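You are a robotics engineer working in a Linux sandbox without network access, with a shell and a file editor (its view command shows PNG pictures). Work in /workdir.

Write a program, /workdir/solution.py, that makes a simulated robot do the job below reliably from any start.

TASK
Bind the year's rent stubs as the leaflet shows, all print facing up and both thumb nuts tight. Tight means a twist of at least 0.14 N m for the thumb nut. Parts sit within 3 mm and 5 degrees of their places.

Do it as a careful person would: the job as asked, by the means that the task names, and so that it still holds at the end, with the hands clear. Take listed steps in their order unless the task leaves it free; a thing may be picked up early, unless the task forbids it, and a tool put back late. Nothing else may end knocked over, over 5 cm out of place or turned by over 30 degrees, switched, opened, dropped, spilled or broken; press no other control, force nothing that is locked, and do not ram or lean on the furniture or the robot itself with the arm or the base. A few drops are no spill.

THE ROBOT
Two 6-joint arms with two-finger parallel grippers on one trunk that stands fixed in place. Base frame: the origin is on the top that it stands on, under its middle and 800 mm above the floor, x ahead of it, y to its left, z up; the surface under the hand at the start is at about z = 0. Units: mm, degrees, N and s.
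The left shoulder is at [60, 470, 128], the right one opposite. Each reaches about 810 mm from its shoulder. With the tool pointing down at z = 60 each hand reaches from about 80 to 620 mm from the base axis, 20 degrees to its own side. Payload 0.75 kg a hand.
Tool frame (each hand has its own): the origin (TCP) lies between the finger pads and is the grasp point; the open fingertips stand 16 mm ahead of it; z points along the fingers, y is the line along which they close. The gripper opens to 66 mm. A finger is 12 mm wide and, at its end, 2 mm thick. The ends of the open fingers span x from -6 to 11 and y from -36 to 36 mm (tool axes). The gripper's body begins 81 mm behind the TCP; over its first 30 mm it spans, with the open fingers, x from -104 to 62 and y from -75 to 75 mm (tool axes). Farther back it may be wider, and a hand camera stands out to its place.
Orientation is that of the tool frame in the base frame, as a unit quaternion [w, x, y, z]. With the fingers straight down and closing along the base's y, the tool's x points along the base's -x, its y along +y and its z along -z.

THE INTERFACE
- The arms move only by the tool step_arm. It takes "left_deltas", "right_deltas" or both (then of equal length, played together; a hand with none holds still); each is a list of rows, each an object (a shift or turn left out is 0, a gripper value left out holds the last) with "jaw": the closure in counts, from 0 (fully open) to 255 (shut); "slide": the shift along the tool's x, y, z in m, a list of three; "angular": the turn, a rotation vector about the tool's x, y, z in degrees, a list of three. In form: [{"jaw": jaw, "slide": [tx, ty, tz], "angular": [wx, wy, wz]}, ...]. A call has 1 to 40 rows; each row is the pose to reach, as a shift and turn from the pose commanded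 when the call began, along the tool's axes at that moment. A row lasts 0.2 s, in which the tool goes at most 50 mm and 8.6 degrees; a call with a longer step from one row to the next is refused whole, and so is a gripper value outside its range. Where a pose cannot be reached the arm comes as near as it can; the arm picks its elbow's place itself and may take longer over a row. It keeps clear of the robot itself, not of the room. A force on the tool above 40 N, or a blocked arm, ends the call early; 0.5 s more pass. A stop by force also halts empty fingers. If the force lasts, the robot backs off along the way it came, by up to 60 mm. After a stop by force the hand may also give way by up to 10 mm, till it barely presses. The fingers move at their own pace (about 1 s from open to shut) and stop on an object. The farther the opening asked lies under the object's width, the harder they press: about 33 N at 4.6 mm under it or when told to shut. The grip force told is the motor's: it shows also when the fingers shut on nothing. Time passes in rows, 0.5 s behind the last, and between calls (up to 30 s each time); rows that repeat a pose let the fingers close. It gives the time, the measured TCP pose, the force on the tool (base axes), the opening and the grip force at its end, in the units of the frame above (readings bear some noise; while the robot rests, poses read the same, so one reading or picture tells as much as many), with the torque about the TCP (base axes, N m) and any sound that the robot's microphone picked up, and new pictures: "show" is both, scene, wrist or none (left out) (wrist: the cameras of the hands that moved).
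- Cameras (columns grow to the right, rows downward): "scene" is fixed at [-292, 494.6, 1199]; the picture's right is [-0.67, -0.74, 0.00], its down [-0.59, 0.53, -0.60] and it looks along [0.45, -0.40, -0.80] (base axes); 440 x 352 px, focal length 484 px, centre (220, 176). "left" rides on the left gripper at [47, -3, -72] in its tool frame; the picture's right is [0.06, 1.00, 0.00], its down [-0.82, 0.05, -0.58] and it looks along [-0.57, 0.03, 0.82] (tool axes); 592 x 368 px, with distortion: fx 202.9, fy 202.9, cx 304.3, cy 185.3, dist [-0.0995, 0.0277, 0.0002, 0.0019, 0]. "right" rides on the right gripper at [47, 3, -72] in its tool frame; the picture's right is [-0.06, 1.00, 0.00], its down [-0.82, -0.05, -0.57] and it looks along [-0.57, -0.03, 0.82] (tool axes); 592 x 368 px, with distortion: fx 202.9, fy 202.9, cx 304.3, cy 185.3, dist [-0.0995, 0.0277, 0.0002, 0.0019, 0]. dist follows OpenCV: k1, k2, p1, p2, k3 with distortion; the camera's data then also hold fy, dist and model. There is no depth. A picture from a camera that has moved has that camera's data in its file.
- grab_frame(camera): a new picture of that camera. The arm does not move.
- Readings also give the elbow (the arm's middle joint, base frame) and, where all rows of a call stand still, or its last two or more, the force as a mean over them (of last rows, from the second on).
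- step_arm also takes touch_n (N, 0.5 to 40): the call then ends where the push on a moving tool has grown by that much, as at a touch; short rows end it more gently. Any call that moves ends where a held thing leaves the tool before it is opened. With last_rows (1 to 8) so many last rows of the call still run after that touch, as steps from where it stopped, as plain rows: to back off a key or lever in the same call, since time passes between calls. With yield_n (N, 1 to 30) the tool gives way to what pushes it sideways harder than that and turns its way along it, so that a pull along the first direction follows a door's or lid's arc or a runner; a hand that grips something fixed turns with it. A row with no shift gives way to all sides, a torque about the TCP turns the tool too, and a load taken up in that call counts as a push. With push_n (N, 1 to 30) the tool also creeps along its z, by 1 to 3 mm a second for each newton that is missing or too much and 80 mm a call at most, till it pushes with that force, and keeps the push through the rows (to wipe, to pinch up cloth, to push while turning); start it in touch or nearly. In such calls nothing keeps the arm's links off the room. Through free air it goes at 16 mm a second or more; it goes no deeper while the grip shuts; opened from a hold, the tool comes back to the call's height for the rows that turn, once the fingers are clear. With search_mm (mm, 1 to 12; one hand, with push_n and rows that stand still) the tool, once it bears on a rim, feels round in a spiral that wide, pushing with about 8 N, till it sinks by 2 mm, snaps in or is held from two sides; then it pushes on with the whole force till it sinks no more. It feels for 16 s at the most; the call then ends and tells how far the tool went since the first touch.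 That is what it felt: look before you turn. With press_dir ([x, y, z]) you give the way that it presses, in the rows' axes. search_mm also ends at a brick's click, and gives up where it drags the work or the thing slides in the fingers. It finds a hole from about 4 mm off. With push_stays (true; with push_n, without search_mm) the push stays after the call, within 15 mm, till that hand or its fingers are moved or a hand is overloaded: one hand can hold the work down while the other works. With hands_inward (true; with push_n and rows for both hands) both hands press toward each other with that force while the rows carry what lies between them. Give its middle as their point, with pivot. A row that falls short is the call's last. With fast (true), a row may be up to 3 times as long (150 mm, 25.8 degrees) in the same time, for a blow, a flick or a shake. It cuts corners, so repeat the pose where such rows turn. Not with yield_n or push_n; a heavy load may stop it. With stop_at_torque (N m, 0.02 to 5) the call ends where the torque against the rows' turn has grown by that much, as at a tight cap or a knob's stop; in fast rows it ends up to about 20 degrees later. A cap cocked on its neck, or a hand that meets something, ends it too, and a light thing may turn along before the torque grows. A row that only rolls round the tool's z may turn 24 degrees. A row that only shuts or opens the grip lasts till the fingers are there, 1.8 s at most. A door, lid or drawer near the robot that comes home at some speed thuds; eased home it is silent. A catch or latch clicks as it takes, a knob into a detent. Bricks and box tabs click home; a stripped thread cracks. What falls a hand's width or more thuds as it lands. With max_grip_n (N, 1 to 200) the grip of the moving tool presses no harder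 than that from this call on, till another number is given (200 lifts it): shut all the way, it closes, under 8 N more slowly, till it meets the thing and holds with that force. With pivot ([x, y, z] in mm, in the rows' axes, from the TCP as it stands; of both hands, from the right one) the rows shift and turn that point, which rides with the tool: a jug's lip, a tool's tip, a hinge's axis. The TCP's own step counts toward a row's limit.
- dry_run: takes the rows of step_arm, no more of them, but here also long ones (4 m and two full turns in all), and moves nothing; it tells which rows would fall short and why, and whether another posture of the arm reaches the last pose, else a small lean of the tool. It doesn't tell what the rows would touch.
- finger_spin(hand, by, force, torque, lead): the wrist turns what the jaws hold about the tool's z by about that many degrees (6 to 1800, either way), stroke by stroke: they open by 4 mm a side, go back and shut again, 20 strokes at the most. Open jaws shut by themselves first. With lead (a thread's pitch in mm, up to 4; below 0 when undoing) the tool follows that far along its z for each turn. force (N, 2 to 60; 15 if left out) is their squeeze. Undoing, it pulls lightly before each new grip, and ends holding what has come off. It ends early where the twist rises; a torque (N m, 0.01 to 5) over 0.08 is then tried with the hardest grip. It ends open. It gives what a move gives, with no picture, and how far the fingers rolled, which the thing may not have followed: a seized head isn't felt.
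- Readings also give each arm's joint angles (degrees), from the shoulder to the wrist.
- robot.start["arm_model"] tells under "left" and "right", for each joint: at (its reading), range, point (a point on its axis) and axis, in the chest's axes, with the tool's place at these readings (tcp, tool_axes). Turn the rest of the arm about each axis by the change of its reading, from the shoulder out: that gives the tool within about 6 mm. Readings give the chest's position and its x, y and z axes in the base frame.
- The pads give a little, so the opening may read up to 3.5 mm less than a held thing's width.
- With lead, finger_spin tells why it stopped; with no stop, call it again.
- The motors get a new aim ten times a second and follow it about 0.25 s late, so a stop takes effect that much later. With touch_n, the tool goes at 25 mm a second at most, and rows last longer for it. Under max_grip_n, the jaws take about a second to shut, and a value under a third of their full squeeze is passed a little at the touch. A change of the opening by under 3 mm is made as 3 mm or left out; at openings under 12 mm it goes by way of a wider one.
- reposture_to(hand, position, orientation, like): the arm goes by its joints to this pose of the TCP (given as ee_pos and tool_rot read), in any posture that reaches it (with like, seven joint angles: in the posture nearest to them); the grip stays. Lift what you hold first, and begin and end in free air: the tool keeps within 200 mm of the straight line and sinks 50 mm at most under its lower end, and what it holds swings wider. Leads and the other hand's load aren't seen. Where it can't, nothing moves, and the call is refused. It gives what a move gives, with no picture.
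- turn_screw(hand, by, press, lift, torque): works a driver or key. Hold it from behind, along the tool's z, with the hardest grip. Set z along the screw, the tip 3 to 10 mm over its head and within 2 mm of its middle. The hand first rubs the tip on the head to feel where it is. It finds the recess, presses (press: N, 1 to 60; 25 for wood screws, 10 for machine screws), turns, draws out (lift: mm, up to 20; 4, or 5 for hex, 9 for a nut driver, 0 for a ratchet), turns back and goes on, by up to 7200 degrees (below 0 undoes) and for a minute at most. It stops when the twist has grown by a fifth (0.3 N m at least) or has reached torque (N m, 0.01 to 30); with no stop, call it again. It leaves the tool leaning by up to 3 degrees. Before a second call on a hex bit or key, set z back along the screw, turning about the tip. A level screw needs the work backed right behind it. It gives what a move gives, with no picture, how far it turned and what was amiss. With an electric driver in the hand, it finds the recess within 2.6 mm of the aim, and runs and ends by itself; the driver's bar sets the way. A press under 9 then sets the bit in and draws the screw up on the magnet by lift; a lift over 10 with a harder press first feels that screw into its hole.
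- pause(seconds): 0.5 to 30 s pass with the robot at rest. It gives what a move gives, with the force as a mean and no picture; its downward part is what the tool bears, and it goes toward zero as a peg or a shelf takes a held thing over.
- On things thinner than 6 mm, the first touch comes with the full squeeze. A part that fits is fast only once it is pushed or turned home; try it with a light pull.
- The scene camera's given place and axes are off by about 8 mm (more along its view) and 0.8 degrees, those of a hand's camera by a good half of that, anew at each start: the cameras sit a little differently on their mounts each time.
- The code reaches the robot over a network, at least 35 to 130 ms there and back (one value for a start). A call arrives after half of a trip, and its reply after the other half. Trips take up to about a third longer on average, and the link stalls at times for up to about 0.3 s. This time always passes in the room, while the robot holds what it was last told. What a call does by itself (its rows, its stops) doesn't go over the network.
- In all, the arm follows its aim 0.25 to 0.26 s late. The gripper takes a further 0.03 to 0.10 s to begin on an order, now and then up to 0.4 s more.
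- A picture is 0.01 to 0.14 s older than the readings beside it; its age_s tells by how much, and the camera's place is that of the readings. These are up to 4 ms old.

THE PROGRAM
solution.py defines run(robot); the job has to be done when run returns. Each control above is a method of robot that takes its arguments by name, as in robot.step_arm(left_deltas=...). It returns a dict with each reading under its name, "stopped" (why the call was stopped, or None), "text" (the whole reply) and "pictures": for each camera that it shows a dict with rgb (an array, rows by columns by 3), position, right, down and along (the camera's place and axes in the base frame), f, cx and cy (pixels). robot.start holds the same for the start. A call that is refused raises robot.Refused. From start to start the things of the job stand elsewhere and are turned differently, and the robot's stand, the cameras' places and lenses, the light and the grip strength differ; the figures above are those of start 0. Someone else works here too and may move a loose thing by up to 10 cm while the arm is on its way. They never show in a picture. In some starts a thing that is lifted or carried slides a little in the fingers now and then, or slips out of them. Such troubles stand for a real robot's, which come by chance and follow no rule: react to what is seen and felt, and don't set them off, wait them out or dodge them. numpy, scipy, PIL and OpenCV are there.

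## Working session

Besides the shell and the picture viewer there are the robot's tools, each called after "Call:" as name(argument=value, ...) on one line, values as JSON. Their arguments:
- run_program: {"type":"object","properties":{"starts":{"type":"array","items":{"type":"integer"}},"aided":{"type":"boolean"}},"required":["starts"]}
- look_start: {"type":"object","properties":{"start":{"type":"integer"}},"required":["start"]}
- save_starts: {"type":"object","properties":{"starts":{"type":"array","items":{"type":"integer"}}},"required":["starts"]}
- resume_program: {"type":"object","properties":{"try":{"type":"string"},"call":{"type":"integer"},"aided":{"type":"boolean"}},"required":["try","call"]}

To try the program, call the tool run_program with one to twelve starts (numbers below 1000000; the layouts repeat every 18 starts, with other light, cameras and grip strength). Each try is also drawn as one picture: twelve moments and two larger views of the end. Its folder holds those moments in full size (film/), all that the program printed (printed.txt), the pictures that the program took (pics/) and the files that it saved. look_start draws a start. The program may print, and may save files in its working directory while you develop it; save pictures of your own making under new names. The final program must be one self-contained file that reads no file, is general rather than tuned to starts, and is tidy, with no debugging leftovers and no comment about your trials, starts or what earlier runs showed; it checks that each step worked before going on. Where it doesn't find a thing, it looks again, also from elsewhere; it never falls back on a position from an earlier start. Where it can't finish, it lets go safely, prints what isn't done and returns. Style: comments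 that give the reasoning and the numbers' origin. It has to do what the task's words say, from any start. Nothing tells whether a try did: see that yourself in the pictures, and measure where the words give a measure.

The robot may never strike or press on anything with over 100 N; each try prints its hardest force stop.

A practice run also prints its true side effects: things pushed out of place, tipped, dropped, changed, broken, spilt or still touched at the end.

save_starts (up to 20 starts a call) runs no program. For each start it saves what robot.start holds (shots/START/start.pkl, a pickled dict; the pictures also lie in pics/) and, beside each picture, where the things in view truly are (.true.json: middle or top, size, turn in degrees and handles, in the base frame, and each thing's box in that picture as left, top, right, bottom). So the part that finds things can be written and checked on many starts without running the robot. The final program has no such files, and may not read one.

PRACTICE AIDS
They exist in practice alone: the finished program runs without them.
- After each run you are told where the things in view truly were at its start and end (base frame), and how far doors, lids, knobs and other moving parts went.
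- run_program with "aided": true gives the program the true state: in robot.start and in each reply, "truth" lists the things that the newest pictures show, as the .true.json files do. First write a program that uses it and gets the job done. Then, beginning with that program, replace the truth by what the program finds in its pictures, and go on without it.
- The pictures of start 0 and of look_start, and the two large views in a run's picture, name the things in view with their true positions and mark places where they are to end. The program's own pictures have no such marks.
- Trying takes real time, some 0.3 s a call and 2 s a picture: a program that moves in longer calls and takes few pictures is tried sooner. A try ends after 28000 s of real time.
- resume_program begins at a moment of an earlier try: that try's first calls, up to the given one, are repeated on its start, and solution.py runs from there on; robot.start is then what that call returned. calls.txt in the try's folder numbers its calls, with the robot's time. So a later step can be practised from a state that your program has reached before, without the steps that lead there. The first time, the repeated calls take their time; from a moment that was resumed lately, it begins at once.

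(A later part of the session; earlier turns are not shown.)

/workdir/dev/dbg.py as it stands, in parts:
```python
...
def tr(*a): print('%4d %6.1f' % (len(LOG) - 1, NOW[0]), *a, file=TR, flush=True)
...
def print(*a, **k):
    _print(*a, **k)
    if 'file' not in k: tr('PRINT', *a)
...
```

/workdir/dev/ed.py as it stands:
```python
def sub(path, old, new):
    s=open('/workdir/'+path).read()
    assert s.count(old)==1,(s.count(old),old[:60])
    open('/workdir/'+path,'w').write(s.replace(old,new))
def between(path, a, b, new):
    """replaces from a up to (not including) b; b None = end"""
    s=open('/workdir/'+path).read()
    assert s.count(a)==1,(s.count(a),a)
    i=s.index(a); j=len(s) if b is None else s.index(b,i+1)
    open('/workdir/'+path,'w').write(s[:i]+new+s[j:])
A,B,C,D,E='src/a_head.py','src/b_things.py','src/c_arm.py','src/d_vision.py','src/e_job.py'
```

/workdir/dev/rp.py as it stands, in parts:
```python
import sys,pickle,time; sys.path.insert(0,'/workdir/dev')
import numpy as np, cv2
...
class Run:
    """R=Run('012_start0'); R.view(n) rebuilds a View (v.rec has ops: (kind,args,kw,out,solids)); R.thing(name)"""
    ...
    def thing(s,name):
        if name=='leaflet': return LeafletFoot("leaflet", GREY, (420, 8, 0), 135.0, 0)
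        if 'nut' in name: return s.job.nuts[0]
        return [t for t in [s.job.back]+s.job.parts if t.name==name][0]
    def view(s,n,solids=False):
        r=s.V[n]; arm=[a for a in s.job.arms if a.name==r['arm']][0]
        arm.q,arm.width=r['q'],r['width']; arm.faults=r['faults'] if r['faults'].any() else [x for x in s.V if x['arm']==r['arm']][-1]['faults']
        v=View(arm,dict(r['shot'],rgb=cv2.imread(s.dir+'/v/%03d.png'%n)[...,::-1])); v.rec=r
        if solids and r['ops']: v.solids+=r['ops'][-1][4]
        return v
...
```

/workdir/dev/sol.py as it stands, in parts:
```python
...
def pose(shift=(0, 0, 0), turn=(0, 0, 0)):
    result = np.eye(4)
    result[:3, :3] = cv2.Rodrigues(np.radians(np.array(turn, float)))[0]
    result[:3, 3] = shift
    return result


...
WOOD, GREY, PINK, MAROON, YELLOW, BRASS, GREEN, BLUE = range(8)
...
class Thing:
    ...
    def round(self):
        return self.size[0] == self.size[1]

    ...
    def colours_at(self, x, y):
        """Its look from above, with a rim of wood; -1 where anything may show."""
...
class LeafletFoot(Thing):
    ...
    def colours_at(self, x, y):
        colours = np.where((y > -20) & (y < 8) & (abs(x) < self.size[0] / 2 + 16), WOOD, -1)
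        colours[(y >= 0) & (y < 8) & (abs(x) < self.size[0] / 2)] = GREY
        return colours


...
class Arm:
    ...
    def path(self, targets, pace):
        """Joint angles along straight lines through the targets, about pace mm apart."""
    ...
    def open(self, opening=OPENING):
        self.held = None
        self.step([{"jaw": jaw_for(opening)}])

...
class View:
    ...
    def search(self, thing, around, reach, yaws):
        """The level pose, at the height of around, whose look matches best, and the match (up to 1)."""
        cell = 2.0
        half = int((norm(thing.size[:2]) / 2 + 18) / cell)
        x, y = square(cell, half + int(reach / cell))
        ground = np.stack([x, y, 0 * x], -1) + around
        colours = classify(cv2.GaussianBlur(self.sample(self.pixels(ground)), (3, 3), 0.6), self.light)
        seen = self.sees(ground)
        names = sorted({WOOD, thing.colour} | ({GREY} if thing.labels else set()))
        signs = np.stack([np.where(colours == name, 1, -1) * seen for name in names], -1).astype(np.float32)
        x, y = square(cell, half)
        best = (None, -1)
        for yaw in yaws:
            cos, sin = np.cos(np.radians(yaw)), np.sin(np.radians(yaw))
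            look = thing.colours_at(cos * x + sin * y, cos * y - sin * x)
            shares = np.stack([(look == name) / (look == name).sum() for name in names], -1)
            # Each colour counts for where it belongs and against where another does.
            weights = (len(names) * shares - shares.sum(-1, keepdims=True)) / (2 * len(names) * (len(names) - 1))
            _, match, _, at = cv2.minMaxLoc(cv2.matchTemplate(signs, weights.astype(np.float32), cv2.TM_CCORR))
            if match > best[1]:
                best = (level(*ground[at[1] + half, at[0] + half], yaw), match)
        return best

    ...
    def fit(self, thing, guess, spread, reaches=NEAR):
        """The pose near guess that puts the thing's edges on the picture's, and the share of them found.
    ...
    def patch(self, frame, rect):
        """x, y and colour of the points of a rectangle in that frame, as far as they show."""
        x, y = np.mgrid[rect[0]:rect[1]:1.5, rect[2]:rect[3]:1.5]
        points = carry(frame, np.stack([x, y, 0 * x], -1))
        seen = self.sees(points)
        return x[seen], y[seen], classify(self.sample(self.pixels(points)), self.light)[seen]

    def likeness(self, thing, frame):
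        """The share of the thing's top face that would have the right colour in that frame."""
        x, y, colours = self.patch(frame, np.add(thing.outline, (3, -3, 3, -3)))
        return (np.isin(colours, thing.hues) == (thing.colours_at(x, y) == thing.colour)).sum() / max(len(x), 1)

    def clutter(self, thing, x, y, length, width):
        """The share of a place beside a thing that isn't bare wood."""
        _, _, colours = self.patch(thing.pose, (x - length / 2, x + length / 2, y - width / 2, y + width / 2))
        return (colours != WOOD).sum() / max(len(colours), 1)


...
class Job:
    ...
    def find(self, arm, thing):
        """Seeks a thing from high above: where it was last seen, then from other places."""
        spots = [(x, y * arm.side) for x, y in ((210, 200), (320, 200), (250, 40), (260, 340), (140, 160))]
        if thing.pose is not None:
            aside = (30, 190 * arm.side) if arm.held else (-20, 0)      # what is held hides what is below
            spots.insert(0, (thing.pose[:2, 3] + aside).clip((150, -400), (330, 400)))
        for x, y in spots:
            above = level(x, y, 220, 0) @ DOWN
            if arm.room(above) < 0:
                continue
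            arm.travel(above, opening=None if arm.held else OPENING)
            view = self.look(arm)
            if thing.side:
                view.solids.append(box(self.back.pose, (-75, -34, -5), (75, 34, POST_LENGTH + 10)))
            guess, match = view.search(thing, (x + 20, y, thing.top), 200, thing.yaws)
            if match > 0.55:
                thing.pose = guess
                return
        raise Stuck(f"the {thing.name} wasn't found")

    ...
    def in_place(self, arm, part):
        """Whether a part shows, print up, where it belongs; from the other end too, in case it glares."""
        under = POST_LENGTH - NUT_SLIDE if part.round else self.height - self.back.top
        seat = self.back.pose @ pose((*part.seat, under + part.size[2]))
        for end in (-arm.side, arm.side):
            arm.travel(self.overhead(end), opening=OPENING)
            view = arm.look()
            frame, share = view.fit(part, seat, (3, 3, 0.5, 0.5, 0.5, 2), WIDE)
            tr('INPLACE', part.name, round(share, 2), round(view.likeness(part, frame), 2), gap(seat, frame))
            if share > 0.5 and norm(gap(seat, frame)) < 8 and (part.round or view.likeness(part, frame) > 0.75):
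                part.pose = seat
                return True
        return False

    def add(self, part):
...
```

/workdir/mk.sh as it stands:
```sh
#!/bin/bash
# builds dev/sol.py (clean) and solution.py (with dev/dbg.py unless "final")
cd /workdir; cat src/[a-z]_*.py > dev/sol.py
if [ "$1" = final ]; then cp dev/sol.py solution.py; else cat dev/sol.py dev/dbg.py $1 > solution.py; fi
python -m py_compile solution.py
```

Call:
run_program(starts=[4,9,13,14,1,2])

```text
start 4: the program ran to its end; ended at 298 s after 151 calls; force stops 0; side effects: none; picture: runs/027_start4/film.png
truly, at the start (base frame, mm): binder back middle [268.0, 31.0, 37.0], turned 122.0 degrees; stub block middle [370.0, 341.0, 14.0], turned -87.0 degrees; divider middle [401.0, -276.0, 16.0], turned -81.0 degrees; stub block middle [293.0, 201.0, 14.0], turned -87.0 degrees; divider middle [298.0, -154.0, 16.0], turned -81.0 degrees; stub block middle [376.0, 205.0, 14.0], turned -87.0 degrees; divider middle [380.0, -141.0, 16.0], turned -81.0 degrees; stub block middle [261.0, 387.0, 14.0], turned 84.0 degrees; divider middle [319.0, -289.0, 16.0], turned -81.0 degrees; binder cover middle [215.0, -163.0, 17.0], turned -81.0 degrees; clamp bar middle [204.0, 334.0, 17.0], turned -87.0 degrees; thumb nut middle [208.0, 234.0, 15.0], turned -87.0 degrees; thumb nut middle [211.0, 179.0, 15.0], turned -87.0 degrees; divider board middle [308.0, -219.0, 8.0], turned -81.0 degrees; stub board middle [290.0, 267.0, 8.0], turned -87.0 degrees; binder leaflet middle [618.0, 66.0, 268.0], turned -87.0 degrees
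truly, at the end (base frame, mm): binder back middle [210.0, 14.0, 37.0], turned -84.0 degrees; stub block middle [210.0, 15.0, 12.0], turned -84.0 degrees; divider middle [401.0, -276.0, 16.0], turned -81.0 degrees; stub block middle [293.0, 201.0, 14.0], turned -87.0 degrees; divider middle [298.0, -154.0, 16.0], turned -81.0 degrees; stub block middle [376.0, 205.0, 14.0], turned -87.0 degrees; divider middle [380.0, -141.0, 16.0], turned -81.0 degrees; stub block middle [261.0, 387.0, 14.0], turned 84.0 degrees; divider middle [319.0, -289.0, 16.0], turned -81.0 degrees; binder cover middle [215.0, -163.0, 17.0], turned -81.0 degrees; clamp bar middle [204.0, 334.0, 17.0], turned -87.0 degrees; thumb nut middle [208.0, 234.0, 15.0], turned -87.0 degrees; thumb nut middle [211.0, 179.0, 15.0], turned -87.0 degrees; stub board middle [290.0, 267.0, 8.0], turned -87.0 degrees; divider board middle [308.0, -219.0, 8.0], turned -81.0 degrees; receipt pad middle [274.0, -547.0, 3.0], turned -84.0 degrees
truly, parts that move: postage label printer print button slides from 0 (shut) to 2 (open) mm: -0 at the start, -0 to -0 on the way, -0 at the end; punch waste drawer slides from 0 (shut) to 120 (open) mm: 0 at the start, 0 to 0 on the way, 0 at the end; top left bench drawer slides from 0 (shut) to 450 (open) mm: 0 at the start, 0 to 0 on the way, 0 at the end
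Stopped: the pink stub block couldn't be picked up. Not done: pink stub block, pink divider, yellow stub block, yellow divider, green stub block, green divider, blue stub block, blue divider, cover, clamp bar, right thumb nut, left thumb nut, tightening the thumb nuts.
cpu 33

start 9: the program ran to its end; ended at 317 s after 149 calls; force stops 0; side effects: none; picture: runs/027_start9/film.png
truly, at the start (base frame, mm): binder back middle [309.0, -13.0, 37.0], turned -34.0 degrees; stub block middle [431.0, 287.0, 14.0], turned -93.0 degrees; divider middle [398.0, -362.0, 16.0], turned -97.0 degrees; stub block middle [339.0, 156.0, 14.0], turned -93.0 degrees; divider middle [332.0, -217.0, 16.0], turned -97.0 degrees; stub block middle [422.0, 151.0, 14.0], turned -93.0 degrees; divider middle [415.0, -227.0, 16.0], turned -97.0 degrees; stub block middle [348.0, 292.0, 14.0], turned -93.0 degrees; divider middle [316.0, -352.0, 16.0], turned -97.0 degrees; binder cover middle [250.0, -203.0, 17.0], turned -97.0 degrees; clamp bar middle [265.0, 297.0, 17.0], turned -93.0 degrees; thumb nut middle [259.0, 197.0, 15.0], turned -93.0 degrees; thumb nut middle [275.0, 128.0, 15.0], turned -120.0 degrees; divider board middle [324.0, -282.0, 8.0], turned -97.0 degrees; stub board middle [343.0, 222.0, 8.0], turned -93.0 degrees; binder leaflet middle [621.0, -12.0, 268.0], turned -94.0 degrees
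truly, at the end (base frame, mm): binder back middle [206.0, -16.0, 37.0], turned -96.0 degrees; stub block middle [207.0, -17.0, 12.0], turned -96.0 degrees; divider middle [398.0, -362.0, 16.0], turned -97.0 degrees; stub block middle [339.0, 156.0, 14.0], turned -93.0 degrees; divider middle [332.0, -217.0, 16.0], turned -97.0 degrees; stub block middle [422.0, 151.0, 14.0], turned -93.0 degrees; divider middle [415.0, -227.0, 16.0], turned -97.0 degrees; stub block middle [348.0, 292.0, 14.0], turned -93.0 degrees; divider middle [316.0, -352.0, 16.0], turned -97.0 degrees; binder cover middle [250.0, -203.0, 17.0], turned -97.0 degrees; clamp bar middle [265.0, 297.0, 17.0], turned -93.0 degrees; thumb nut middle [259.0, 197.0, 15.0], turned -93.0 degrees; thumb nut middle [275.0, 128.0, 15.0], turned -120.0 degrees; divider board middle [324.0, -282.0, 8.0], turned -97.0 degrees; stub board middle [343.0, 222.0, 8.0], turned -93.0 degrees; top left bench drawer middle [263.0, 334.0, -148.0], slid to 0.0 (shut 0.0, open 450.0)
truly, parts that move: postage label printer print button slides from 0 (shut) to 2 (open) mm: -0 at the start, -0 to -0 on the way, -0 at the end; punch waste drawer slides from 0 (shut) to 120 (open) mm: 0 at the start, 0 to 0 on the way, 0 at the end; top left bench drawer slides from 0 (shut) to 450 (open) mm: 0 at the start, 0 to 0 on the way, 0 at the end
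Stopped: the pink stub block couldn't be picked up. Not done: pink stub block, pink divider, yellow stub block, yellow divider, green stub block, green divider, blue stub block, blue divider, cover, clamp bar, right thumb nut, left thumb nut, tightening the thumb nuts.
cpu 36

start 13: the program ran to its end; ended at 311 s after 158 calls; force stops 0; side effects: none; picture: runs/027_start13/film.png
truly, at the start (base frame, mm): binder back middle [251.0, -20.0, 37.0], turned -76.0 degrees; stub block middle [296.0, 315.0, 14.0], turned -82.0 degrees; divider middle [371.0, -332.0, 16.0], turned -86.0 degrees; stub block middle [233.0, 169.0, 14.0], turned -82.0 degrees; divider middle [279.0, -202.0, 16.0], turned -86.0 degrees; stub block middle [316.0, 181.0, 14.0], turned -82.0 degrees; divider middle [361.0, -196.0, 16.0], turned -86.0 degrees; stub block middle [214.0, 303.0, 14.0], turned -82.0 degrees; divider middle [288.0, -338.0, 16.0], turned -86.0 degrees; binder cover middle [196.0, -203.0, 17.0], turned -86.0 degrees; clamp bar middle [132.0, 291.0, 17.0], turned -82.0 degrees; thumb nut middle [163.0, 210.0, 15.0], turned 135.0 degrees; thumb nut middle [154.0, 138.0, 15.0], turned -82.0 degrees; binder leaflet middle [569.0, 57.0, 268.0], turned -89.0 degrees; divider board middle [283.0, -267.0, 8.0], turned -86.0 degrees; stub board middle [224.0, 234.0, 8.0], turned -82.0 degrees
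truly, at the end (base frame, mm): binder back middle [201.0, -20.0, 37.0], turned -84.0 degrees; stub block middle [201.0, -20.0, 12.0], turned -84.0 degrees; divider middle [371.0, -332.0, 16.0], turned -86.0 degrees; stub block middle [233.0, 169.0, 14.0], turned -82.0 degrees; divider middle [279.0, -202.0, 16.0], turned -86.0 degrees; stub block middle [316.0, 181.0, 14.0], turned -82.0 degrees; divider middle [361.0, -196.0, 16.0], turned -86.0 degrees; stub block middle [214.0, 303.0, 14.0], turned -82.0 degrees; divider middle [288.0, -338.0, 16.0], turned -86.0 degrees; binder cover middle [196.0, -203.0, 17.0], turned -86.0 degrees; clamp bar middle [132.0, 291.0, 17.0], turned -82.0 degrees; thumb nut middle [163.0, 210.0, 15.0], turned 135.0 degrees; thumb nut middle [154.0, 138.0, 15.0], turned -82.0 degrees; stub board middle [224.0, 234.0, 8.0], turned -82.0 degrees; divider board middle [283.0, -267.0, 8.0], turned -86.0 degrees; punch waste drawer middle [425.0, 488.0, 12.0], slid to 0.0 (shut 0.0, open 120.0)
truly, parts that move: punch lever turns from 0 (shut) to 60 (open) degrees: -0 at the start, -0 to -0 on the way, -0 at the end; punch waste drawer slides from 0 (shut) to 120 (open) mm: 0 at the start, 0 to 0 on the way, 0 at the end; top left bench drawer slides from 0 (shut) to 450 (open) mm: 0 at the start, 0 to 0 on the way, 0 at the end; postage label printer print button slides from 0 (shut) to 2 (open) mm: -0 at the start, -0 to -0 on the way, -0 at the end
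Stopped: the pink stub block couldn't be picked up. Not done: pink stub block, pink divider, yellow stub block, yellow divider, green stub block, green divider, blue stub block, blue divider, cover, clamp bar, right thumb nut, left thumb nut, tightening the thumb nuts.
cpu 34

start 14: the program ran to its end; ended at 314 s after 155 calls; force stops 0; side effects: none; picture: runs/027_start14/film.png
truly, at the start (base frame, mm): binder back middle [334.0, 11.0, 37.0], turned 49.0 degrees; stub block middle [351.0, 329.0, 14.0], turned -81.0 degrees; divider middle [454.0, -307.0, 16.0], turned -80.0 degrees; stub block middle [290.0, 182.0, 14.0], turned -81.0 degrees; divider middle [349.0, -187.0, 16.0], turned -80.0 degrees; stub block middle [372.0, 195.0, 14.0], turned -81.0 degrees; divider middle [431.0, -173.0, 16.0], turned -80.0 degrees; stub block middle [269.0, 316.0, 14.0], turned -81.0 degrees; divider middle [372.0, -321.0, 16.0], turned -80.0 degrees; binder cover middle [266.0, -196.0, 17.0], turned -80.0 degrees; clamp bar middle [187.0, 303.0, 17.0], turned -81.0 degrees; thumb nut middle [203.0, 204.0, 15.0], turned -81.0 degrees; thumb nut middle [216.0, 166.0, 15.0], turned -1.0 degrees; divider board middle [360.0, -251.0, 8.0], turned -80.0 degrees; stub board middle [280.0, 247.0, 8.0], turned -81.0 degrees; binder leaflet middle [580.0, 46.0, 268.0], turned -80.0 degrees
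truly, at the end (base frame, mm): binder back middle [202.0, -22.0, 37.0], turned -80.0 degrees; stub block middle [202.0, -21.0, 12.0], turned -80.0 degrees; divider middle [454.0, -307.0, 16.0], turned -80.0 degrees; stub block middle [251.0, 173.0, 14.0], turned -74.0 degrees; divider middle [349.0, -187.0, 16.0], turned -80.0 degrees; stub block middle [304.0, 181.0, 14.0], turned -74.0 degrees; divider middle [431.0, -173.0, 16.0], turned -80.0 degrees; stub block middle [268.0, 316.0, 14.0], turned -81.0 degrees; divider middle [372.0, -321.0, 16.0], turned -80.0 degrees; binder cover middle [266.0, -196.0, 17.0], turned -80.0 degrees; clamp bar middle [187.0, 303.0, 17.0], turned -81.0 degrees; thumb nut middle [202.0, 204.0, 15.0], turned -81.0 degrees; thumb nut middle [216.0, 166.0, 15.0], turned -1.0 degrees; stub board middle [280.0, 247.0, 8.0], turned -81.0 degrees; divider board middle [360.0, -251.0, 8.0], turned -80.0 degrees; top left bench drawer middle [177.0, 339.0, -148.0], slid to 0.0 (shut 0.0, open 450.0)
truly, parts that move: punch waste drawer slides from 0 (shut) to 120 (open) mm: 0 at the start, 0 to 0 on the way, 0 at the end; top left bench drawer slides from 0 (shut) to 450 (open) mm: 0 at the start, 0 to 0 on the way, 0 at the end; postage label printer print button slides from 0 (shut) to 2 (open) mm: -0 at the start, -0 to -0 on the way, -0 at the end
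Stopped: the pink stub block couldn't be picked up. Not done: pink stub block, pink divider, yellow stub block, yellow divider, green stub block, green divider, blue stub block, blue divider, cover, clamp bar, right thumb nut, left thumb nut, tightening the thumb nuts.
cpu 35

start 1: the program ran to its end; ended at 337 s after 159 calls; force stops 0; side effects: none; picture: runs/027_start1/film.png
truly, at the start (base frame, mm): binder back middle [304.0, -2.0, 37.0], turned 0.0 degrees; stub block middle [390.0, 352.0, 14.0], turned -87.0 degrees; divider middle [433.0, -292.0, 16.0], turned -85.0 degrees; stub block middle [313.0, 212.0, 14.0], turned -87.0 degrees; divider middle [339.0, -163.0, 16.0], turned -85.0 degrees; stub block middle [396.0, 216.0, 14.0], turned -87.0 degrees; divider middle [422.0, -156.0, 16.0], turned -85.0 degrees; stub block middle [300.0, 388.0, 14.0], turned -111.0 degrees; divider middle [350.0, -298.0, 16.0], turned -85.0 degrees; binder cover middle [256.0, -165.0, 17.0], turned -85.0 degrees; clamp bar middle [224.0, 345.0, 17.0], turned -87.0 degrees; thumb nut middle [229.0, 245.0, 15.0], turned -87.0 degrees; thumb nut middle [231.0, 190.0, 15.0], turned -87.0 degrees; stub board middle [310.0, 278.0, 8.0], turned -87.0 degrees; divider board middle [344.0, -228.0, 8.0], turned -85.0 degrees; binder leaflet middle [622.0, 68.0, 268.0], turned -90.0 degrees
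truly, at the end (base frame, mm): binder back middle [203.0, 20.0, 37.0], turned -87.0 degrees; stub block middle [204.0, 21.0, 12.0], turned -87.0 degrees; divider middle [433.0, -292.0, 16.0], turned -85.0 degrees; stub block middle [313.0, 212.0, 14.0], turned -87.0 degrees; divider middle [339.0, -163.0, 16.0], turned -85.0 degrees; stub block middle [396.0, 216.0, 14.0], turned -87.0 degrees; divider middle [422.0, -156.0, 16.0], turned -85.0 degrees; stub block middle [300.0, 388.0, 14.0], turned -111.0 degrees; divider middle [350.0, -298.0, 16.0], turned -85.0 degrees; binder cover middle [256.0, -165.0, 17.0], turned -85.0 degrees; clamp bar middle [224.0, 345.0, 17.0], turned -87.0 degrees; thumb nut middle [229.0, 245.0, 15.0], turned -87.0 degrees; thumb nut middle [231.0, 190.0, 15.0], turned -87.0 degrees; stub board middle [310.0, 278.0, 8.0], turned -87.0 degrees; divider board middle [344.0, -228.0, 8.0], turned -85.0 degrees; receipt pad middle [294.0, -536.0, 3.0], turned -84.0 degrees
truly, parts that move: postage label printer print button slides from 0 (shut) to 2 (open) mm: -0 at the start, -0 to -0 on the way, -0 at the end; top left bench drawer slides from 0 (shut) to 450 (open) mm: 0 at the start, 0 to 0 on the way, 0 at the end; punch waste drawer slides from 0 (shut) to 120 (open) mm: 0 at the start, 0 to 0 on the way, 0 at the end
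Stopped: the pink stub block couldn't be picked up. Not done: pink stub block, pink divider, yellow stub block, yellow divider, green stub block, green divider, blue stub block, blue divider, cover, clamp bar, right thumb nut, left thumb nut, tightening the thumb nuts.
cpu 52

start 2: the program ran to its end; ended at 304 s after 151 calls; force stops 0; side effects: none; picture: runs/027_start2/film.png
truly, at the start (base frame, mm): binder back middle [242.0, 22.0, 37.0], turned -21.0 degrees; stub block middle [371.0, 331.0, 14.0], turned -91.0 degrees; divider middle [322.0, -321.0, 16.0], turned -98.0 degrees; stub block middle [286.0, 196.0, 14.0], turned -91.0 degrees; divider middle [259.0, -174.0, 16.0], turned -98.0 degrees; stub block middle [369.0, 195.0, 14.0], turned -91.0 degrees; divider middle [341.0, -186.0, 16.0], turned -98.0 degrees; stub block middle [288.0, 332.0, 14.0], turned -91.0 degrees; divider middle [240.0, -309.0, 16.0], turned -98.0 degrees; binder cover middle [177.0, -158.0, 17.0], turned -98.0 degrees; clamp bar middle [205.0, 333.0, 17.0], turned -91.0 degrees; thumb nut middle [230.0, 235.0, 15.0], turned 99.0 degrees; thumb nut middle [209.0, 170.0, 15.0], turned 115.0 degrees; stub board middle [287.0, 262.0, 8.0], turned -91.0 degrees; divider board middle [250.0, -239.0, 8.0], turned -98.0 degrees; binder leaflet middle [571.0, 37.0, 268.0], turned -88.0 degrees
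truly, at the end (base frame, mm): binder back middle [201.0, 18.0, 37.0], turned -95.0 degrees; stub block middle [201.0, 18.0, 12.0], turned -95.0 degrees; divider middle [322.0, -321.0, 16.0], turned -98.0 degrees; stub block middle [286.0, 196.0, 14.0], turned -91.0 degrees; divider middle [259.0, -174.0, 16.0], turned -98.0 degrees; stub block middle [369.0, 195.0, 14.0], turned -91.0 degrees; divider middle [341.0, -186.0, 16.0], turned -98.0 degrees; stub block middle [288.0, 332.0, 14.0], turned -91.0 degrees; divider middle [240.0, -309.0, 16.0], turned -98.0 degrees; binder cover middle [177.0, -158.0, 17.0], turned -98.0 degrees; clamp bar middle [205.0, 333.0, 17.0], turned -91.0 degrees; thumb nut middle [230.0, 235.0, 15.0], turned 99.0 degrees; thumb nut middle [209.0, 170.0, 15.0], turned 115.0 degrees; divider board middle [250.0, -239.0, 8.0], turned -98.0 degrees; stub board middle [287.0, 262.0, 8.0], turned -91.0 degrees; postage label printer print button middle [544.0, -353.0, 97.0], slid to -0.0 (shut 0.0, open 2.0)
truly, parts that move: postage label printer print button slides from 0 (shut) to 2 (open) mm: -0 at the start, -0 to -0 on the way, -0 at the end; punch waste drawer slides from 0 (shut) to 120 (open) mm: 0 at the start, 0 to 0 on the way, 0 at the end
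Stopped: the pink stub block couldn't be picked up. Not done: pink stub block, pink divider, yellow stub block, yellow divider, green stub block, green divider, blue stub block, blue divider, cover, clamp bar, right thumb nut, left thumb nut, tightening the thumb nuts.
cpu 34
```

```bash
cd /workdir; grep -h "INPLACE\|SUNK\|left the tool\|== push\|== shift" runs/027_*/trace.txt | cut -c1-130; python - <<'E'
import pickle
L,V,S=pickle.load(open('/workdir/runs/027_start4/log.pkl','rb'))
print([v['n'] for v in V if v['by'].startswith('in_place')])
E
```

```text
  75  169.5 == shift ['left', 'pink stub block']
  94  195.4 SUNK pink stub block 3.5
  96  197.1 SUNK pink stub block 8.4
 101  204.3 INPLACE pink stub block 0.39 0.96 [ 1.5   0.79 -0.18 -0.27 -0.19  0.7 ]
 103  210.8 INPLACE pink stub block 0.32 0.98 [ 0.43  0.1  -0.13  0.27 -0.22  0.38]
  69  139.4 == shift ['left', 'pink stub block']
  86  163.0 SUNK pink stub block -0.1
  93  173.8 SUNK pink stub block 3.9
  95  175.4 SUNK pink stub block 7.1
 100  182.8 INPLACE pink stub block 0.41 0.96 [ 0.98  0.16 -0.15 -0.29 -0.26  0.99]
 102  189.3 INPLACE pink stub block 0.34 0.98 [-0.25 -0.75 -0.21  0.29 -0.19  0.49]
  69  141.2 == shift ['left', 'pink stub block']
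  87  167.1 SUNK pink stub block 5.1
  92  174.8 INPLACE pink stub block 0.43 0.97 [ 0.41  1.55 -0.09 -0.22 -0.24  0.72]
  94  181.4 INPLACE pink stub block 0.4 0.98 [-0.19  0.7  -0.12  0.34 -0.16  0.08]
  69  136.2 == shift ['left', 'pink stub block']
  86  160.5 SUNK pink stub block 3.2
  88  162.2 SUNK pink stub block 8.0
  93  169.6 INPLACE pink stub block 0.36 0.99 [ 0.33 -0.1  -0.19 -0.29 -0.21  0.14]
  95  176.1 INPLACE pink stub block 0.35 0.99 [-0.33 -0.48 -0.14  0.28 -0.23  0.23]
  69  136.8 == shift ['left', 'pink stub block']
  86  161.1 SUNK pink stub block 2.3
  88  162.7 SUNK pink stub block 7.7
  93  169.9 INPLACE pink stub block 0.43 0.98 [ 0.52  0.53 -0.02 -0.31 -0.26  0.55]
  95  176.3 INPLACE pink stub block 0.37 0.98 [-0.84 -0.32 -0.08  0.37 -0.23 -0.1 ]
  69  144.7 == shift ['left', 'pink stub block']
  86  169.6 SUNK pink stub block 4.3
  91  177.2 INPLACE pink stub block 0.44 0.99 [ 1.47 -0.43 -0.06 -0.31 -0.2   0.23]
  93  183.8 INPLACE pink stub block 0.46 0.98 [ 1.63 -0.75  0.03  0.24 -0.09 -0.29]
[32, 33]
```

```bash
cd /workdir && cat > /tmp/e.py <<'E'
import sys; sys.path.insert(0,'/workdir/dev')
from ed import *
between(D,'    def likeness(','    def clutter(','''    def likeness(self, thing, frame):
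        """How much of the thing's colour, or of its labels if that is less, shows where frame puts it."""
        x, y, colours = self.patch(frame, np.add(thing.outline, (3, -3, 3, -3)))
        coloured, shows = thing.colours_at(x, y) == thing.colour, np.isin(colours, thing.hues)
        return min([hits.mean() for hits in (shows[coloured], ~shows[~coloured]) if len(hits) > 30], default=0)

''')
sub(D,'''        signs = np.stack(''','''        if thing.labels:    # or a block of another colour would match by its label and outline alone
            colours[~np.isin(colours, names)] = WOOD
        signs = np.stack(''')
between(E,'''            frame, share = view.fit(part, seat,''','''                part.pose = seat''','''            like = max(view.likeness(part, seat @ pose((x, y, 0))) for x in range(-4, 5, 2) for y in range(-4, 5, 2))
            tr('INPLACE', part.name, round(like, 2))
            if like > 0.75:
''')
sub(E,'''            if match > 0.55:
                thing.pose = guess''','''            if match > 0.55 and view.likeness(thing, guess) > 0.5:
                thing.pose = guess''')
E
python /tmp/e.py; ./mk.sh; cat > /tmp/t.py <<'E'
import sys; sys.path.insert(0,'/workdir/dev')
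from rp import *
for run in ('027_start4','027_start9','027_start14','027_start13','017_start0','018_start0','022_start0'):
    R=Run(run); J=R.job; out=[]
    for r in R.V:
        if r['by'].startswith('in_place'):
            v=R.view(r['n']); seat=r['back']@pose((0,0,11)); out.append(('IP%.2f'%max(v.likeness(J.parts[0], seat @ pose((x, y, 0))) for x in range(-4, 5, 2) for y in range(-4, 5, 2))))
        if r['by'].startswith(('take','look<find','look<take')) and r['ops'] and r['ops'][0][0]=='search':
            k,a,kw,o,sol_=r['ops'][0]; v=R.view(r['n']); v.solids+=sol_; t=R.thing(a[0]); g,m=v.search(t,*a[1:])
            out.append('%s %s %.2f>%.2f L%.2f'%(r['by'][-4:],a[0][:8],o[1],m,v.likeness(t,g)))
    print(run,' | '.join(out[:22]))
E
python /tmp/t.py
```

```text
027_start4 <new pink stu 0.80>0.83 L0.94 | <new pink stu 0.88>0.91 L0.95 | IP0.97 | IP0.95 | find pink stu 0.49>0.31 L0.24 | find pink stu 0.63>0.50 L0.00 | <new pink stu 0.60>0.47 L0.00 | find pink stu 0.63>0.49 L0.00 | <new pink stu 0.62>0.48 L0.00 | find pink stu 0.63>0.49 L0.00 | <new pink stu 0.62>0.48 L0.00 | find pink stu 0.63>0.49 L0.00 | <new pink stu 0.60>0.47 L0.00 | find pink stu 0.63>0.49 L0.00 | <new pink stu 0.62>0.48 L0.00 | find pink stu 0.63>0.49 L0.00 | <new pink stu 0.60>0.47 L0.00 | find pink stu 0.63>0.49 L0.00 | <new pink stu 0.62>0.48 L0.00 | find pink stu 0.63>0.49 L0.00 | <new pink stu 0.62>0.48 L0.00 | find pink stu 0.63>0.49 L0.00
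027_start9 <new pink stu 0.76>0.80 L0.94 | <new pink stu 0.83>0.86 L0.94 | IP0.94 | IP0.96 | find pink stu 0.40>0.30 L0.75 | find pink stu 0.60>0.48 L0.00 | <new pink stu 0.63>0.48 L0.00 | find pink stu 0.63>0.47 L0.00 | <new pink stu 0.63>0.48 L0.00 | find pink stu 0.63>0.49 L0.00 | <new pink stu 0.62>0.48 L0.00 | find pink stu 0.63>0.49 L0.00 | <new pink stu 0.63>0.48 L0.00 | find pink stu 0.62>0.48 L0.00 | <new pink stu 0.63>0.48 L0.00 | find pink stu 0.63>0.48 L0.00 | <new pink stu 0.63>0.48 L0.00 | find pink stu 0.63>0.48 L0.00 | <new pink stu 0.63>0.48 L0.00 | find pink stu 0.63>0.48 L0.00 | <new pink stu 0.63>0.48 L0.00 | find pink stu 0.63>0.48 L0.00
027_start14 <new pink stu 0.80>0.83 L0.92 | <new pink stu 0.87>0.90 L0.95 | IP0.95 | IP0.94 | find pink stu 0.25>0.23 L0.76 | find pink stu 0.63>0.48 L0.00 | find pink stu 0.54>0.49 L0.00 | find pink stu 0.63>0.49 L0.00 | <new pink stu 0.59>0.48 L0.00 | find pink stu 0.63>0.48 L0.00 | <new pink stu 0.60>0.48 L0.00 | find pink stu 0.63>0.48 L0.00 | <new pink stu 0.60>0.48 L0.00 | find pink stu 0.63>0.48 L0.00 | <new pink stu 0.59>0.48 L0.00 | find pink stu 0.63>0.48 L0.00 | <new pink stu 0.60>0.48 L0.00 | find pink stu 0.63>0.48 L0.00 | <new pink stu 0.60>0.48 L0.00 | find pink stu 0.63>0.48 L0.00 | <new pink stu 0.58>0.47 L0.00 | find pink stu 0.63>0.48 L0.00
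027_start13 <new pink stu 0.78>0.81 L0.94 | <new pink stu 0.84>0.87 L0.92 | IP0.95 | IP0.96 | find pink stu 0.51>0.39 L0.00 | find pink stu 0.63>0.50 L0.00 | <new pink stu 0.64>0.49 L0.00 | find pink stu 0.64>0.49 L0.00 | <new pink stu 0.64>0.49 L0.00 | find pink stu 0.64>0.49 L0.00 | <new pink stu 0.64>0.50 L0.00 | find pink stu 0.64>0.49 L0.00 | <new pink stu 0.64>0.49 L0.00 | find pink stu 0.64>0.49 L0.00 | <new pink stu 0.64>0.49 L0.00 | find pink stu 0.64>0.49 L0.00 | <new pink stu 0.64>0.50 L0.00 | find pink stu 0.64>0.49 L0.00 | <new pink stu 0.64>0.50 L0.00 | find pink stu 0.64>0.49 L0.00 | <new pink stu 0.64>0.49 L0.00 | find pink stu 0.64>0.49 L0.00
017_start0 take pink stu 0.83>0.85 L0.95 | take pink stu 0.85>0.88 L0.95 | take pink div 0.97>0.97 L1.00 | take yellow s 0.92>0.92 L0.98 | take yellow d 0.94>0.94 L1.00 | take green st 0.92>0.92 L0.95 | take green di 0.98>0.98 L1.00 | take blue stu 0.91>0.91 L0.97 | take blue div 0.93>0.93 L1.00 | take cover 0.91>0.90 L0.94
018_start0 find clamp ba 0.99>0.99 L1.00 | take clamp ba 0.98>0.98 L0.97 | find thumb nu 0.84>0.89 L1.00 | take thumb nu 0.90>0.94 L0.99
022_start0 find right th 0.91>0.91 L0.99 | take right th 0.94>0.94 L1.00 | find left thu 0.85>0.85 L1.00 | take left thu 0.94>0.94 L1.00
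```

Call:
run_program(starts=[4,9,13,14,1,2])

```text
start 4: the program ran to its end; ended at 726 s after 482 calls; force stops 0; side effects: none; picture: runs/028_start4/film.png
truly, at the start (base frame, mm): binder back middle [268.0, 31.0, 37.0], turned 122.0 degrees; stub block middle [370.0, 341.0, 14.0], turned -87.0 degrees; divider middle [401.0, -276.0, 16.0], turned -81.0 degrees; stub block middle [293.0, 201.0, 14.0], turned -87.0 degrees; divider middle [298.0, -154.0, 16.0], turned -81.0 degrees; stub block middle [376.0, 205.0, 14.0], turned -87.0 degrees; divider middle [380.0, -141.0, 16.0], turned -81.0 degrees; stub block middle [261.0, 387.0, 14.0], turned 84.0 degrees; divider middle [319.0, -289.0, 16.0], turned -81.0 degrees; binder cover middle [215.0, -163.0, 17.0], turned -81.0 degrees; clamp bar middle [204.0, 334.0, 17.0], turned -87.0 degrees; thumb nut middle [208.0, 234.0, 15.0], turned -87.0 degrees; thumb nut middle [211.0, 179.0, 15.0], turned -87.0 degrees; divider board middle [308.0, -219.0, 8.0], turned -81.0 degrees; stub board middle [290.0, 267.0, 8.0], turned -87.0 degrees; binder leaflet middle [618.0, 66.0, 268.0], turned -87.0 degrees
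truly, at the end (base frame, mm): binder back middle [182.0, 24.0, 37.0], turned -102.0 degrees; stub block middle [183.0, 24.0, 11.0], turned -102.0 degrees; divider middle [180.0, 18.0, 18.0], turned -101.0 degrees; stub block middle [181.0, 24.0, 24.0], turned -102.0 degrees; divider middle [182.0, 20.0, 30.0], turned -102.0 degrees; stub block middle [181.0, 23.0, 36.0], turned -102.0 degrees; divider middle [181.0, 20.0, 43.0], turned -102.0 degrees; stub block middle [181.0, 24.0, 49.0], turned -102.0 degrees; divider middle [182.0, 19.0, 55.0], turned -102.0 degrees; binder cover middle [182.0, 23.0, 57.0], turned -102.0 degrees; clamp bar middle [197.0, 21.0, 61.0], turned -103.0 degrees; thumb nut middle [188.0, -19.0, 69.0], turned 112.0 degrees; thumb nut middle [205.0, 60.0, 75.0], turned -96.0 degrees; stub board middle [290.0, 267.0, 8.0], turned -87.0 degrees; divider board middle [308.0, -219.0, 8.0], turned -81.0 degrees; receipt pad middle [274.0, -547.0, 3.0], turned -84.0 degrees
truly, parts that move: postage label printer print button slides from 0 (shut) to 2 (open) mm: -0 at the start, -0 to -0 on the way, -0 at the end; punch waste drawer slides from 0 (shut) to 120 (open) mm: 0 at the start, 0 to 0 on the way, 0 at the end; top left bench drawer slides from 0 (shut) to 450 (open) mm: 0 at the start, 0 to 0 on the way, 0 at the end
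Stopped: the cover wasn't found. Not done: tightening the thumb nuts.
cpu 36

start 9: the program ran to its end; ended at 679 s after 409 calls; force stops 0; side effects: none; picture: runs/028_start9/film.png
truly, at the start (base frame, mm): binder back middle [309.0, -13.0, 37.0], turned -34.0 degrees; stub block middle [431.0, 287.0, 14.0], turned -93.0 degrees; divider middle [398.0, -362.0, 16.0], turned -97.0 degrees; stub block middle [339.0, 156.0, 14.0], turned -93.0 degrees; divider middle [332.0, -217.0, 16.0], turned -97.0 degrees; stub block middle [422.0, 151.0, 14.0], turned -93.0 degrees; divider middle [415.0, -227.0, 16.0], turned -97.0 degrees; stub block middle [348.0, 292.0, 14.0], turned -93.0 degrees; divider middle [316.0, -352.0, 16.0], turned -97.0 degrees; binder cover middle [250.0, -203.0, 17.0], turned -97.0 degrees; clamp bar middle [265.0, 297.0, 17.0], turned -93.0 degrees; thumb nut middle [259.0, 197.0, 15.0], turned -93.0 degrees; thumb nut middle [275.0, 128.0, 15.0], turned -120.0 degrees; divider board middle [324.0, -282.0, 8.0], turned -97.0 degrees; stub board middle [343.0, 222.0, 8.0], turned -93.0 degrees; binder leaflet middle [621.0, -12.0, 268.0], turned -94.0 degrees
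truly, at the end (base frame, mm): binder back middle [205.0, -16.0, 37.0], turned -96.0 degrees; stub block middle [205.0, -17.0, 12.0], turned -96.0 degrees; divider middle [203.0, -21.0, 18.0], turned -96.0 degrees; stub block middle [205.0, -17.0, 24.0], turned -97.0 degrees; divider middle [204.0, -22.0, 30.0], turned -97.0 degrees; stub block middle [204.0, -15.0, 37.0], turned -96.0 degrees; divider middle [328.0, -169.0, 14.0], turned -97.0 degrees; stub block middle [348.0, 292.0, 14.0], turned -94.0 degrees; divider middle [328.0, -343.0, 16.0], turned -99.0 degrees; binder cover middle [262.0, -197.0, 17.0], turned -96.0 degrees; clamp bar middle [265.0, 297.0, 17.0], turned -94.0 degrees; thumb nut middle [259.0, 197.0, 15.0], turned -94.0 degrees; thumb nut middle [275.0, 128.0, 15.0], turned -121.0 degrees; divider board middle [339.0, -272.0, 8.0], turned -99.0 degrees; stub board middle [343.0, 222.0, 8.0], turned -94.0 degrees; top left bench drawer middle [263.0, 334.0, -148.0], slid to 0.0 (shut 0.0, open 450.0)
truly, parts that move: postage label printer print button slides from 0 (shut) to 2 (open) mm: -0 at the start, -0 to -0 on the way, -0 at the end; punch waste drawer slides from 0 (shut) to 120 (open) mm: 0 at the start, 0 to 0 on the way, 0 at the end; top left bench drawer slides from 0 (shut) to 450 (open) mm: 0 at the start, 0 to 0 on the way, 0 at the end
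Stopped: the green divider couldn't be picked up. Not done: green divider, blue stub block, blue divider, cover, clamp bar, right thumb nut, left thumb nut, tightening the thumb nuts.
cpu 36

start 13: the program ran to its end; ended at 959 s after 660 calls; force stops 0; side effects: none; picture: runs/028_start13/film.png
truly, at the start (base frame, mm): binder back middle [251.0, -20.0, 37.0], turned -76.0 degrees; stub block middle [296.0, 315.0, 14.0], turned -82.0 degrees; divider middle [371.0, -332.0, 16.0], turned -86.0 degrees; stub block middle [233.0, 169.0, 14.0], turned -82.0 degrees; divider middle [279.0, -202.0, 16.0], turned -86.0 degrees; stub block middle [316.0, 181.0, 14.0], turned -82.0 degrees; divider middle [361.0, -196.0, 16.0], turned -86.0 degrees; stub block middle [214.0, 303.0, 14.0], turned -82.0 degrees; divider middle [288.0, -338.0, 16.0], turned -86.0 degrees; binder cover middle [196.0, -203.0, 17.0], turned -86.0 degrees; clamp bar middle [132.0, 291.0, 17.0], turned -82.0 degrees; thumb nut middle [163.0, 210.0, 15.0], turned 135.0 degrees; thumb nut middle [154.0, 138.0, 15.0], turned -82.0 degrees; binder leaflet middle [569.0, 57.0, 268.0], turned -89.0 degrees; divider board middle [283.0, -267.0, 8.0], turned -86.0 degrees; stub board middle [224.0, 234.0, 8.0], turned -82.0 degrees
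truly, at the end (base frame, mm): binder back middle [204.0, 42.0, 37.0], turned 164.0 degrees; stub block middle [204.0, 43.0, 11.0], turned 164.0 degrees; divider middle [199.0, 43.0, 17.0], turned 164.0 degrees; stub block middle [205.0, 42.0, 24.0], turned 164.0 degrees; divider middle [201.0, 44.0, 30.0], turned 164.0 degrees; stub block middle [205.0, 42.0, 36.0], turned 164.0 degrees; divider middle [200.0, 43.0, 42.0], turned 164.0 degrees; stub block middle [205.0, 41.0, 49.0], turned 164.0 degrees; divider middle [199.0, 43.0, 55.0], turned 164.0 degrees; binder cover middle [205.0, 43.0, 57.0], turned 164.0 degrees; clamp bar middle [200.0, 27.0, 60.0], turned 164.0 degrees; thumb nut middle [238.0, 17.0, 69.0], turned -171.0 degrees; thumb nut middle [162.0, 39.0, 70.0], turned 34.0 degrees; stub board middle [226.0, 244.0, 8.0], turned -83.0 degrees; divider board middle [283.0, -267.0, 8.0], turned -86.0 degrees; punch waste drawer middle [426.0, 488.0, 12.0], slid to 0.0 (shut 0.0, open 120.0)
truly, parts that move: punch lever turns from 0 (shut) to 60 (open) degrees: -0 at the start, -0 to -0 on the way, -0 at the end; punch waste drawer slides from 0 (shut) to 120 (open) mm: 0 at the start, 0 to 0 on the way, 0 at the end; top left bench drawer slides from 0 (shut) to 450 (open) mm: 0 at the start, 0 to 0 on the way, 0 at the end; postage label printer print button slides from 0 (shut) to 2 (open) mm: -0 at the start, -0 to -0 on the way, -0 at the end
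Stopped: the cover wasn't found. Not done: tightening the thumb nuts.
cpu 37

start 14: the program ran to its end; ended at 897 s after 572 calls; force stops 0; side effects: none; picture: runs/028_start14/film.png
truly, at the start (base frame, mm): binder back middle [334.0, 11.0, 37.0], turned 49.0 degrees; stub block middle [351.0, 329.0, 14.0], turned -81.0 degrees; divider middle [454.0, -307.0, 16.0], turned -80.0 degrees; stub block middle [290.0, 182.0, 14.0], turned -81.0 degrees; divider middle [349.0, -187.0, 16.0], turned -80.0 degrees; stub block middle [372.0, 195.0, 14.0], turned -81.0 degrees; divider middle [431.0, -173.0, 16.0], turned -80.0 degrees; stub block middle [269.0, 316.0, 14.0], turned -81.0 degrees; divider middle [372.0, -321.0, 16.0], turned -80.0 degrees; binder cover middle [266.0, -196.0, 17.0], turned -80.0 degrees; clamp bar middle [187.0, 303.0, 17.0], turned -81.0 degrees; thumb nut middle [203.0, 204.0, 15.0], turned -81.0 degrees; thumb nut middle [216.0, 166.0, 15.0], turned -1.0 degrees; divider board middle [360.0, -251.0, 8.0], turned -80.0 degrees; stub board middle [280.0, 247.0, 8.0], turned -81.0 degrees; binder leaflet middle [580.0, 46.0, 268.0], turned -80.0 degrees
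truly, at the end (base frame, mm): binder back middle [222.0, -75.0, 37.0], turned 144.0 degrees; stub block middle [222.0, -75.0, 11.0], turned 144.0 degrees; divider middle [219.0, -73.0, 18.0], turned 144.0 degrees; stub block middle [223.0, -76.0, 24.0], turned 144.0 degrees; divider middle [218.0, -72.0, 30.0], turned 144.0 degrees; stub block middle [222.0, -74.0, 36.0], turned 144.0 degrees; divider middle [219.0, -72.0, 43.0], turned 144.0 degrees; stub block middle [222.0, -75.0, 49.0], turned 144.0 degrees; divider middle [219.0, -72.0, 55.0], turned 144.0 degrees; binder cover middle [223.0, -75.0, 57.0], turned 144.0 degrees; clamp bar middle [213.0, -88.0, 61.0], turned 144.0 degrees; thumb nut middle [246.0, -110.0, 75.0], turned 168.0 degrees; thumb nut middle [181.0, -64.0, 69.0], turned 65.0 degrees; stub board middle [279.0, 247.0, 8.0], turned -81.0 degrees; divider board middle [360.0, -268.0, 8.0], turned -77.0 degrees; top left bench drawer middle [177.0, 339.0, -148.0], slid to 0.0 (shut 0.0, open 450.0)
truly, parts that move: punch waste drawer slides from 0 (shut) to 120 (open) mm: 0 at the start, 0 to 0 on the way, 0 at the end; top left bench drawer slides from 0 (shut) to 450 (open) mm: 0 at the start, 0 to 0 on the way, 0 at the end; postage label printer print button slides from 0 (shut) to 2 (open) mm: -0 at the start, -0 to -0 on the way, -0 at the end
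Stopped: the clamp bar wasn't found on the binder. Not done: tightening the thumb nuts.
cpu 40

start 1: the program ran to its end; ended at 327 s after 200 calls; force stops 0; side effects: none; picture: runs/028_start1/film.png
truly, at the start (base frame, mm): binder back middle [304.0, -2.0, 37.0], turned 0.0 degrees; stub block middle [390.0, 352.0, 14.0], turned -87.0 degrees; divider middle [433.0, -292.0, 16.0], turned -85.0 degrees; stub block middle [313.0, 212.0, 14.0], turned -87.0 degrees; divider middle [339.0, -163.0, 16.0], turned -85.0 degrees; stub block middle [396.0, 216.0, 14.0], turned -87.0 degrees; divider middle [422.0, -156.0, 16.0], turned -85.0 degrees; stub block middle [300.0, 388.0, 14.0], turned -111.0 degrees; divider middle [350.0, -298.0, 16.0], turned -85.0 degrees; binder cover middle [256.0, -165.0, 17.0], turned -85.0 degrees; clamp bar middle [224.0, 345.0, 17.0], turned -87.0 degrees; thumb nut middle [229.0, 245.0, 15.0], turned -87.0 degrees; thumb nut middle [231.0, 190.0, 15.0], turned -87.0 degrees; stub board middle [310.0, 278.0, 8.0], turned -87.0 degrees; divider board middle [344.0, -228.0, 8.0], turned -85.0 degrees; binder leaflet middle [622.0, 68.0, 268.0], turned -90.0 degrees
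truly, at the end (base frame, mm): binder back middle [204.0, 19.0, 37.0], turned -87.0 degrees; stub block middle [204.0, 19.0, 12.0], turned -87.0 degrees; divider middle [204.0, 14.0, 18.0], turned -87.0 degrees; stub block middle [205.0, 19.0, 24.0], turned -87.0 degrees; divider middle [204.0, 14.0, 30.0], turned -87.0 degrees; stub block middle [205.0, 20.0, 37.0], turned -87.0 degrees; divider middle [422.0, -156.0, 16.0], turned -85.0 degrees; stub block middle [300.0, 388.0, 14.0], turned -111.0 degrees; divider middle [350.0, -298.0, 16.0], turned -85.0 degrees; binder cover middle [256.0, -165.0, 17.0], turned -85.0 degrees; clamp bar middle [224.0, 345.0, 17.0], turned -87.0 degrees; thumb nut middle [229.0, 245.0, 15.0], turned -87.0 degrees; thumb nut middle [231.0, 190.0, 15.0], turned -87.0 degrees; stub board middle [310.0, 278.0, 8.0], turned -87.0 degrees; divider board middle [344.0, -228.0, 8.0], turned -85.0 degrees; receipt pad middle [294.0, -536.0, 3.0], turned -84.0 degrees
truly, parts that move: postage label printer print button slides from 0 (shut) to 2 (open) mm: -0 at the start, -0 to -0 on the way, -0 at the end; top left bench drawer slides from 0 (shut) to 450 (open) mm: 0 at the start, 0 to 0 on the way, 0 at the end; punch waste drawer slides from 0 (shut) to 120 (open) mm: 0 at the start, 0 to 0 on the way, 0 at the end
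Stopped: the green divider is out of reach. Not done: green divider, blue stub block, blue divider, cover, clamp bar, right thumb nut, left thumb nut, tightening the thumb nuts.
cpu 41

start 2: the program ran to its end; ended at 384 s after 243 calls; force stops 0; side effects: none; picture: runs/028_start2/film.png
truly, at the start (base frame, mm): binder back middle [242.0, 22.0, 37.0], turned -21.0 degrees; stub block middle [371.0, 331.0, 14.0], turned -91.0 degrees; divider middle [322.0, -321.0, 16.0], turned -98.0 degrees; stub block middle [286.0, 196.0, 14.0], turned -91.0 degrees; divider middle [259.0, -174.0, 16.0], turned -98.0 degrees; stub block middle [369.0, 195.0, 14.0], turned -91.0 degrees; divider middle [341.0, -186.0, 16.0], turned -98.0 degrees; stub block middle [288.0, 332.0, 14.0], turned -91.0 degrees; divider middle [240.0, -309.0, 16.0], turned -98.0 degrees; binder cover middle [177.0, -158.0, 17.0], turned -98.0 degrees; clamp bar middle [205.0, 333.0, 17.0], turned -91.0 degrees; thumb nut middle [230.0, 235.0, 15.0], turned 99.0 degrees; thumb nut middle [209.0, 170.0, 15.0], turned 115.0 degrees; stub board middle [287.0, 262.0, 8.0], turned -91.0 degrees; divider board middle [250.0, -239.0, 8.0], turned -98.0 degrees; binder leaflet middle [571.0, 37.0, 268.0], turned -88.0 degrees
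truly, at the end (base frame, mm): binder back middle [203.0, 17.0, 37.0], turned -92.0 degrees; stub block middle [203.0, 17.0, 12.0], turned -92.0 degrees; divider middle [202.0, 11.0, 18.0], turned -92.0 degrees; stub block middle [203.0, 16.0, 24.0], turned -92.0 degrees; divider middle [203.0, 11.0, 30.0], turned -91.0 degrees; stub block middle [204.0, 17.0, 37.0], turned -92.0 degrees; divider middle [403.0, -195.0, 1.0], turned -100.0 degrees; stub block middle [288.0, 332.0, 14.0], turned -91.0 degrees; divider middle [242.0, -309.0, 16.0], turned -99.0 degrees; binder cover middle [181.0, -157.0, 17.0], turned -99.0 degrees; clamp bar middle [205.0, 333.0, 17.0], turned -91.0 degrees; thumb nut middle [230.0, 235.0, 15.0], turned 99.0 degrees; thumb nut middle [209.0, 170.0, 15.0], turned 116.0 degrees; stub board middle [287.0, 262.0, 8.0], turned -91.0 degrees; divider board middle [252.0, -239.0, 8.0], turned -99.0 degrees; receipt pad middle [223.0, -550.0, 3.0], turned -88.0 degrees
truly, parts that move: postage label printer print button slides from 0 (shut) to 2 (open) mm: -0 at the start, -0 to -0 on the way, -0 at the end; punch waste drawer slides from 0 (shut) to 120 (open) mm: 0 at the start, 0 to 0 on the way, 0 at the end
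Stopped: the green divider is out of reach. Not done: green divider, blue stub block, blue divider, cover, clamp bar, right thumb nut, left thumb nut, tightening the thumb nuts.
cpu 28
```

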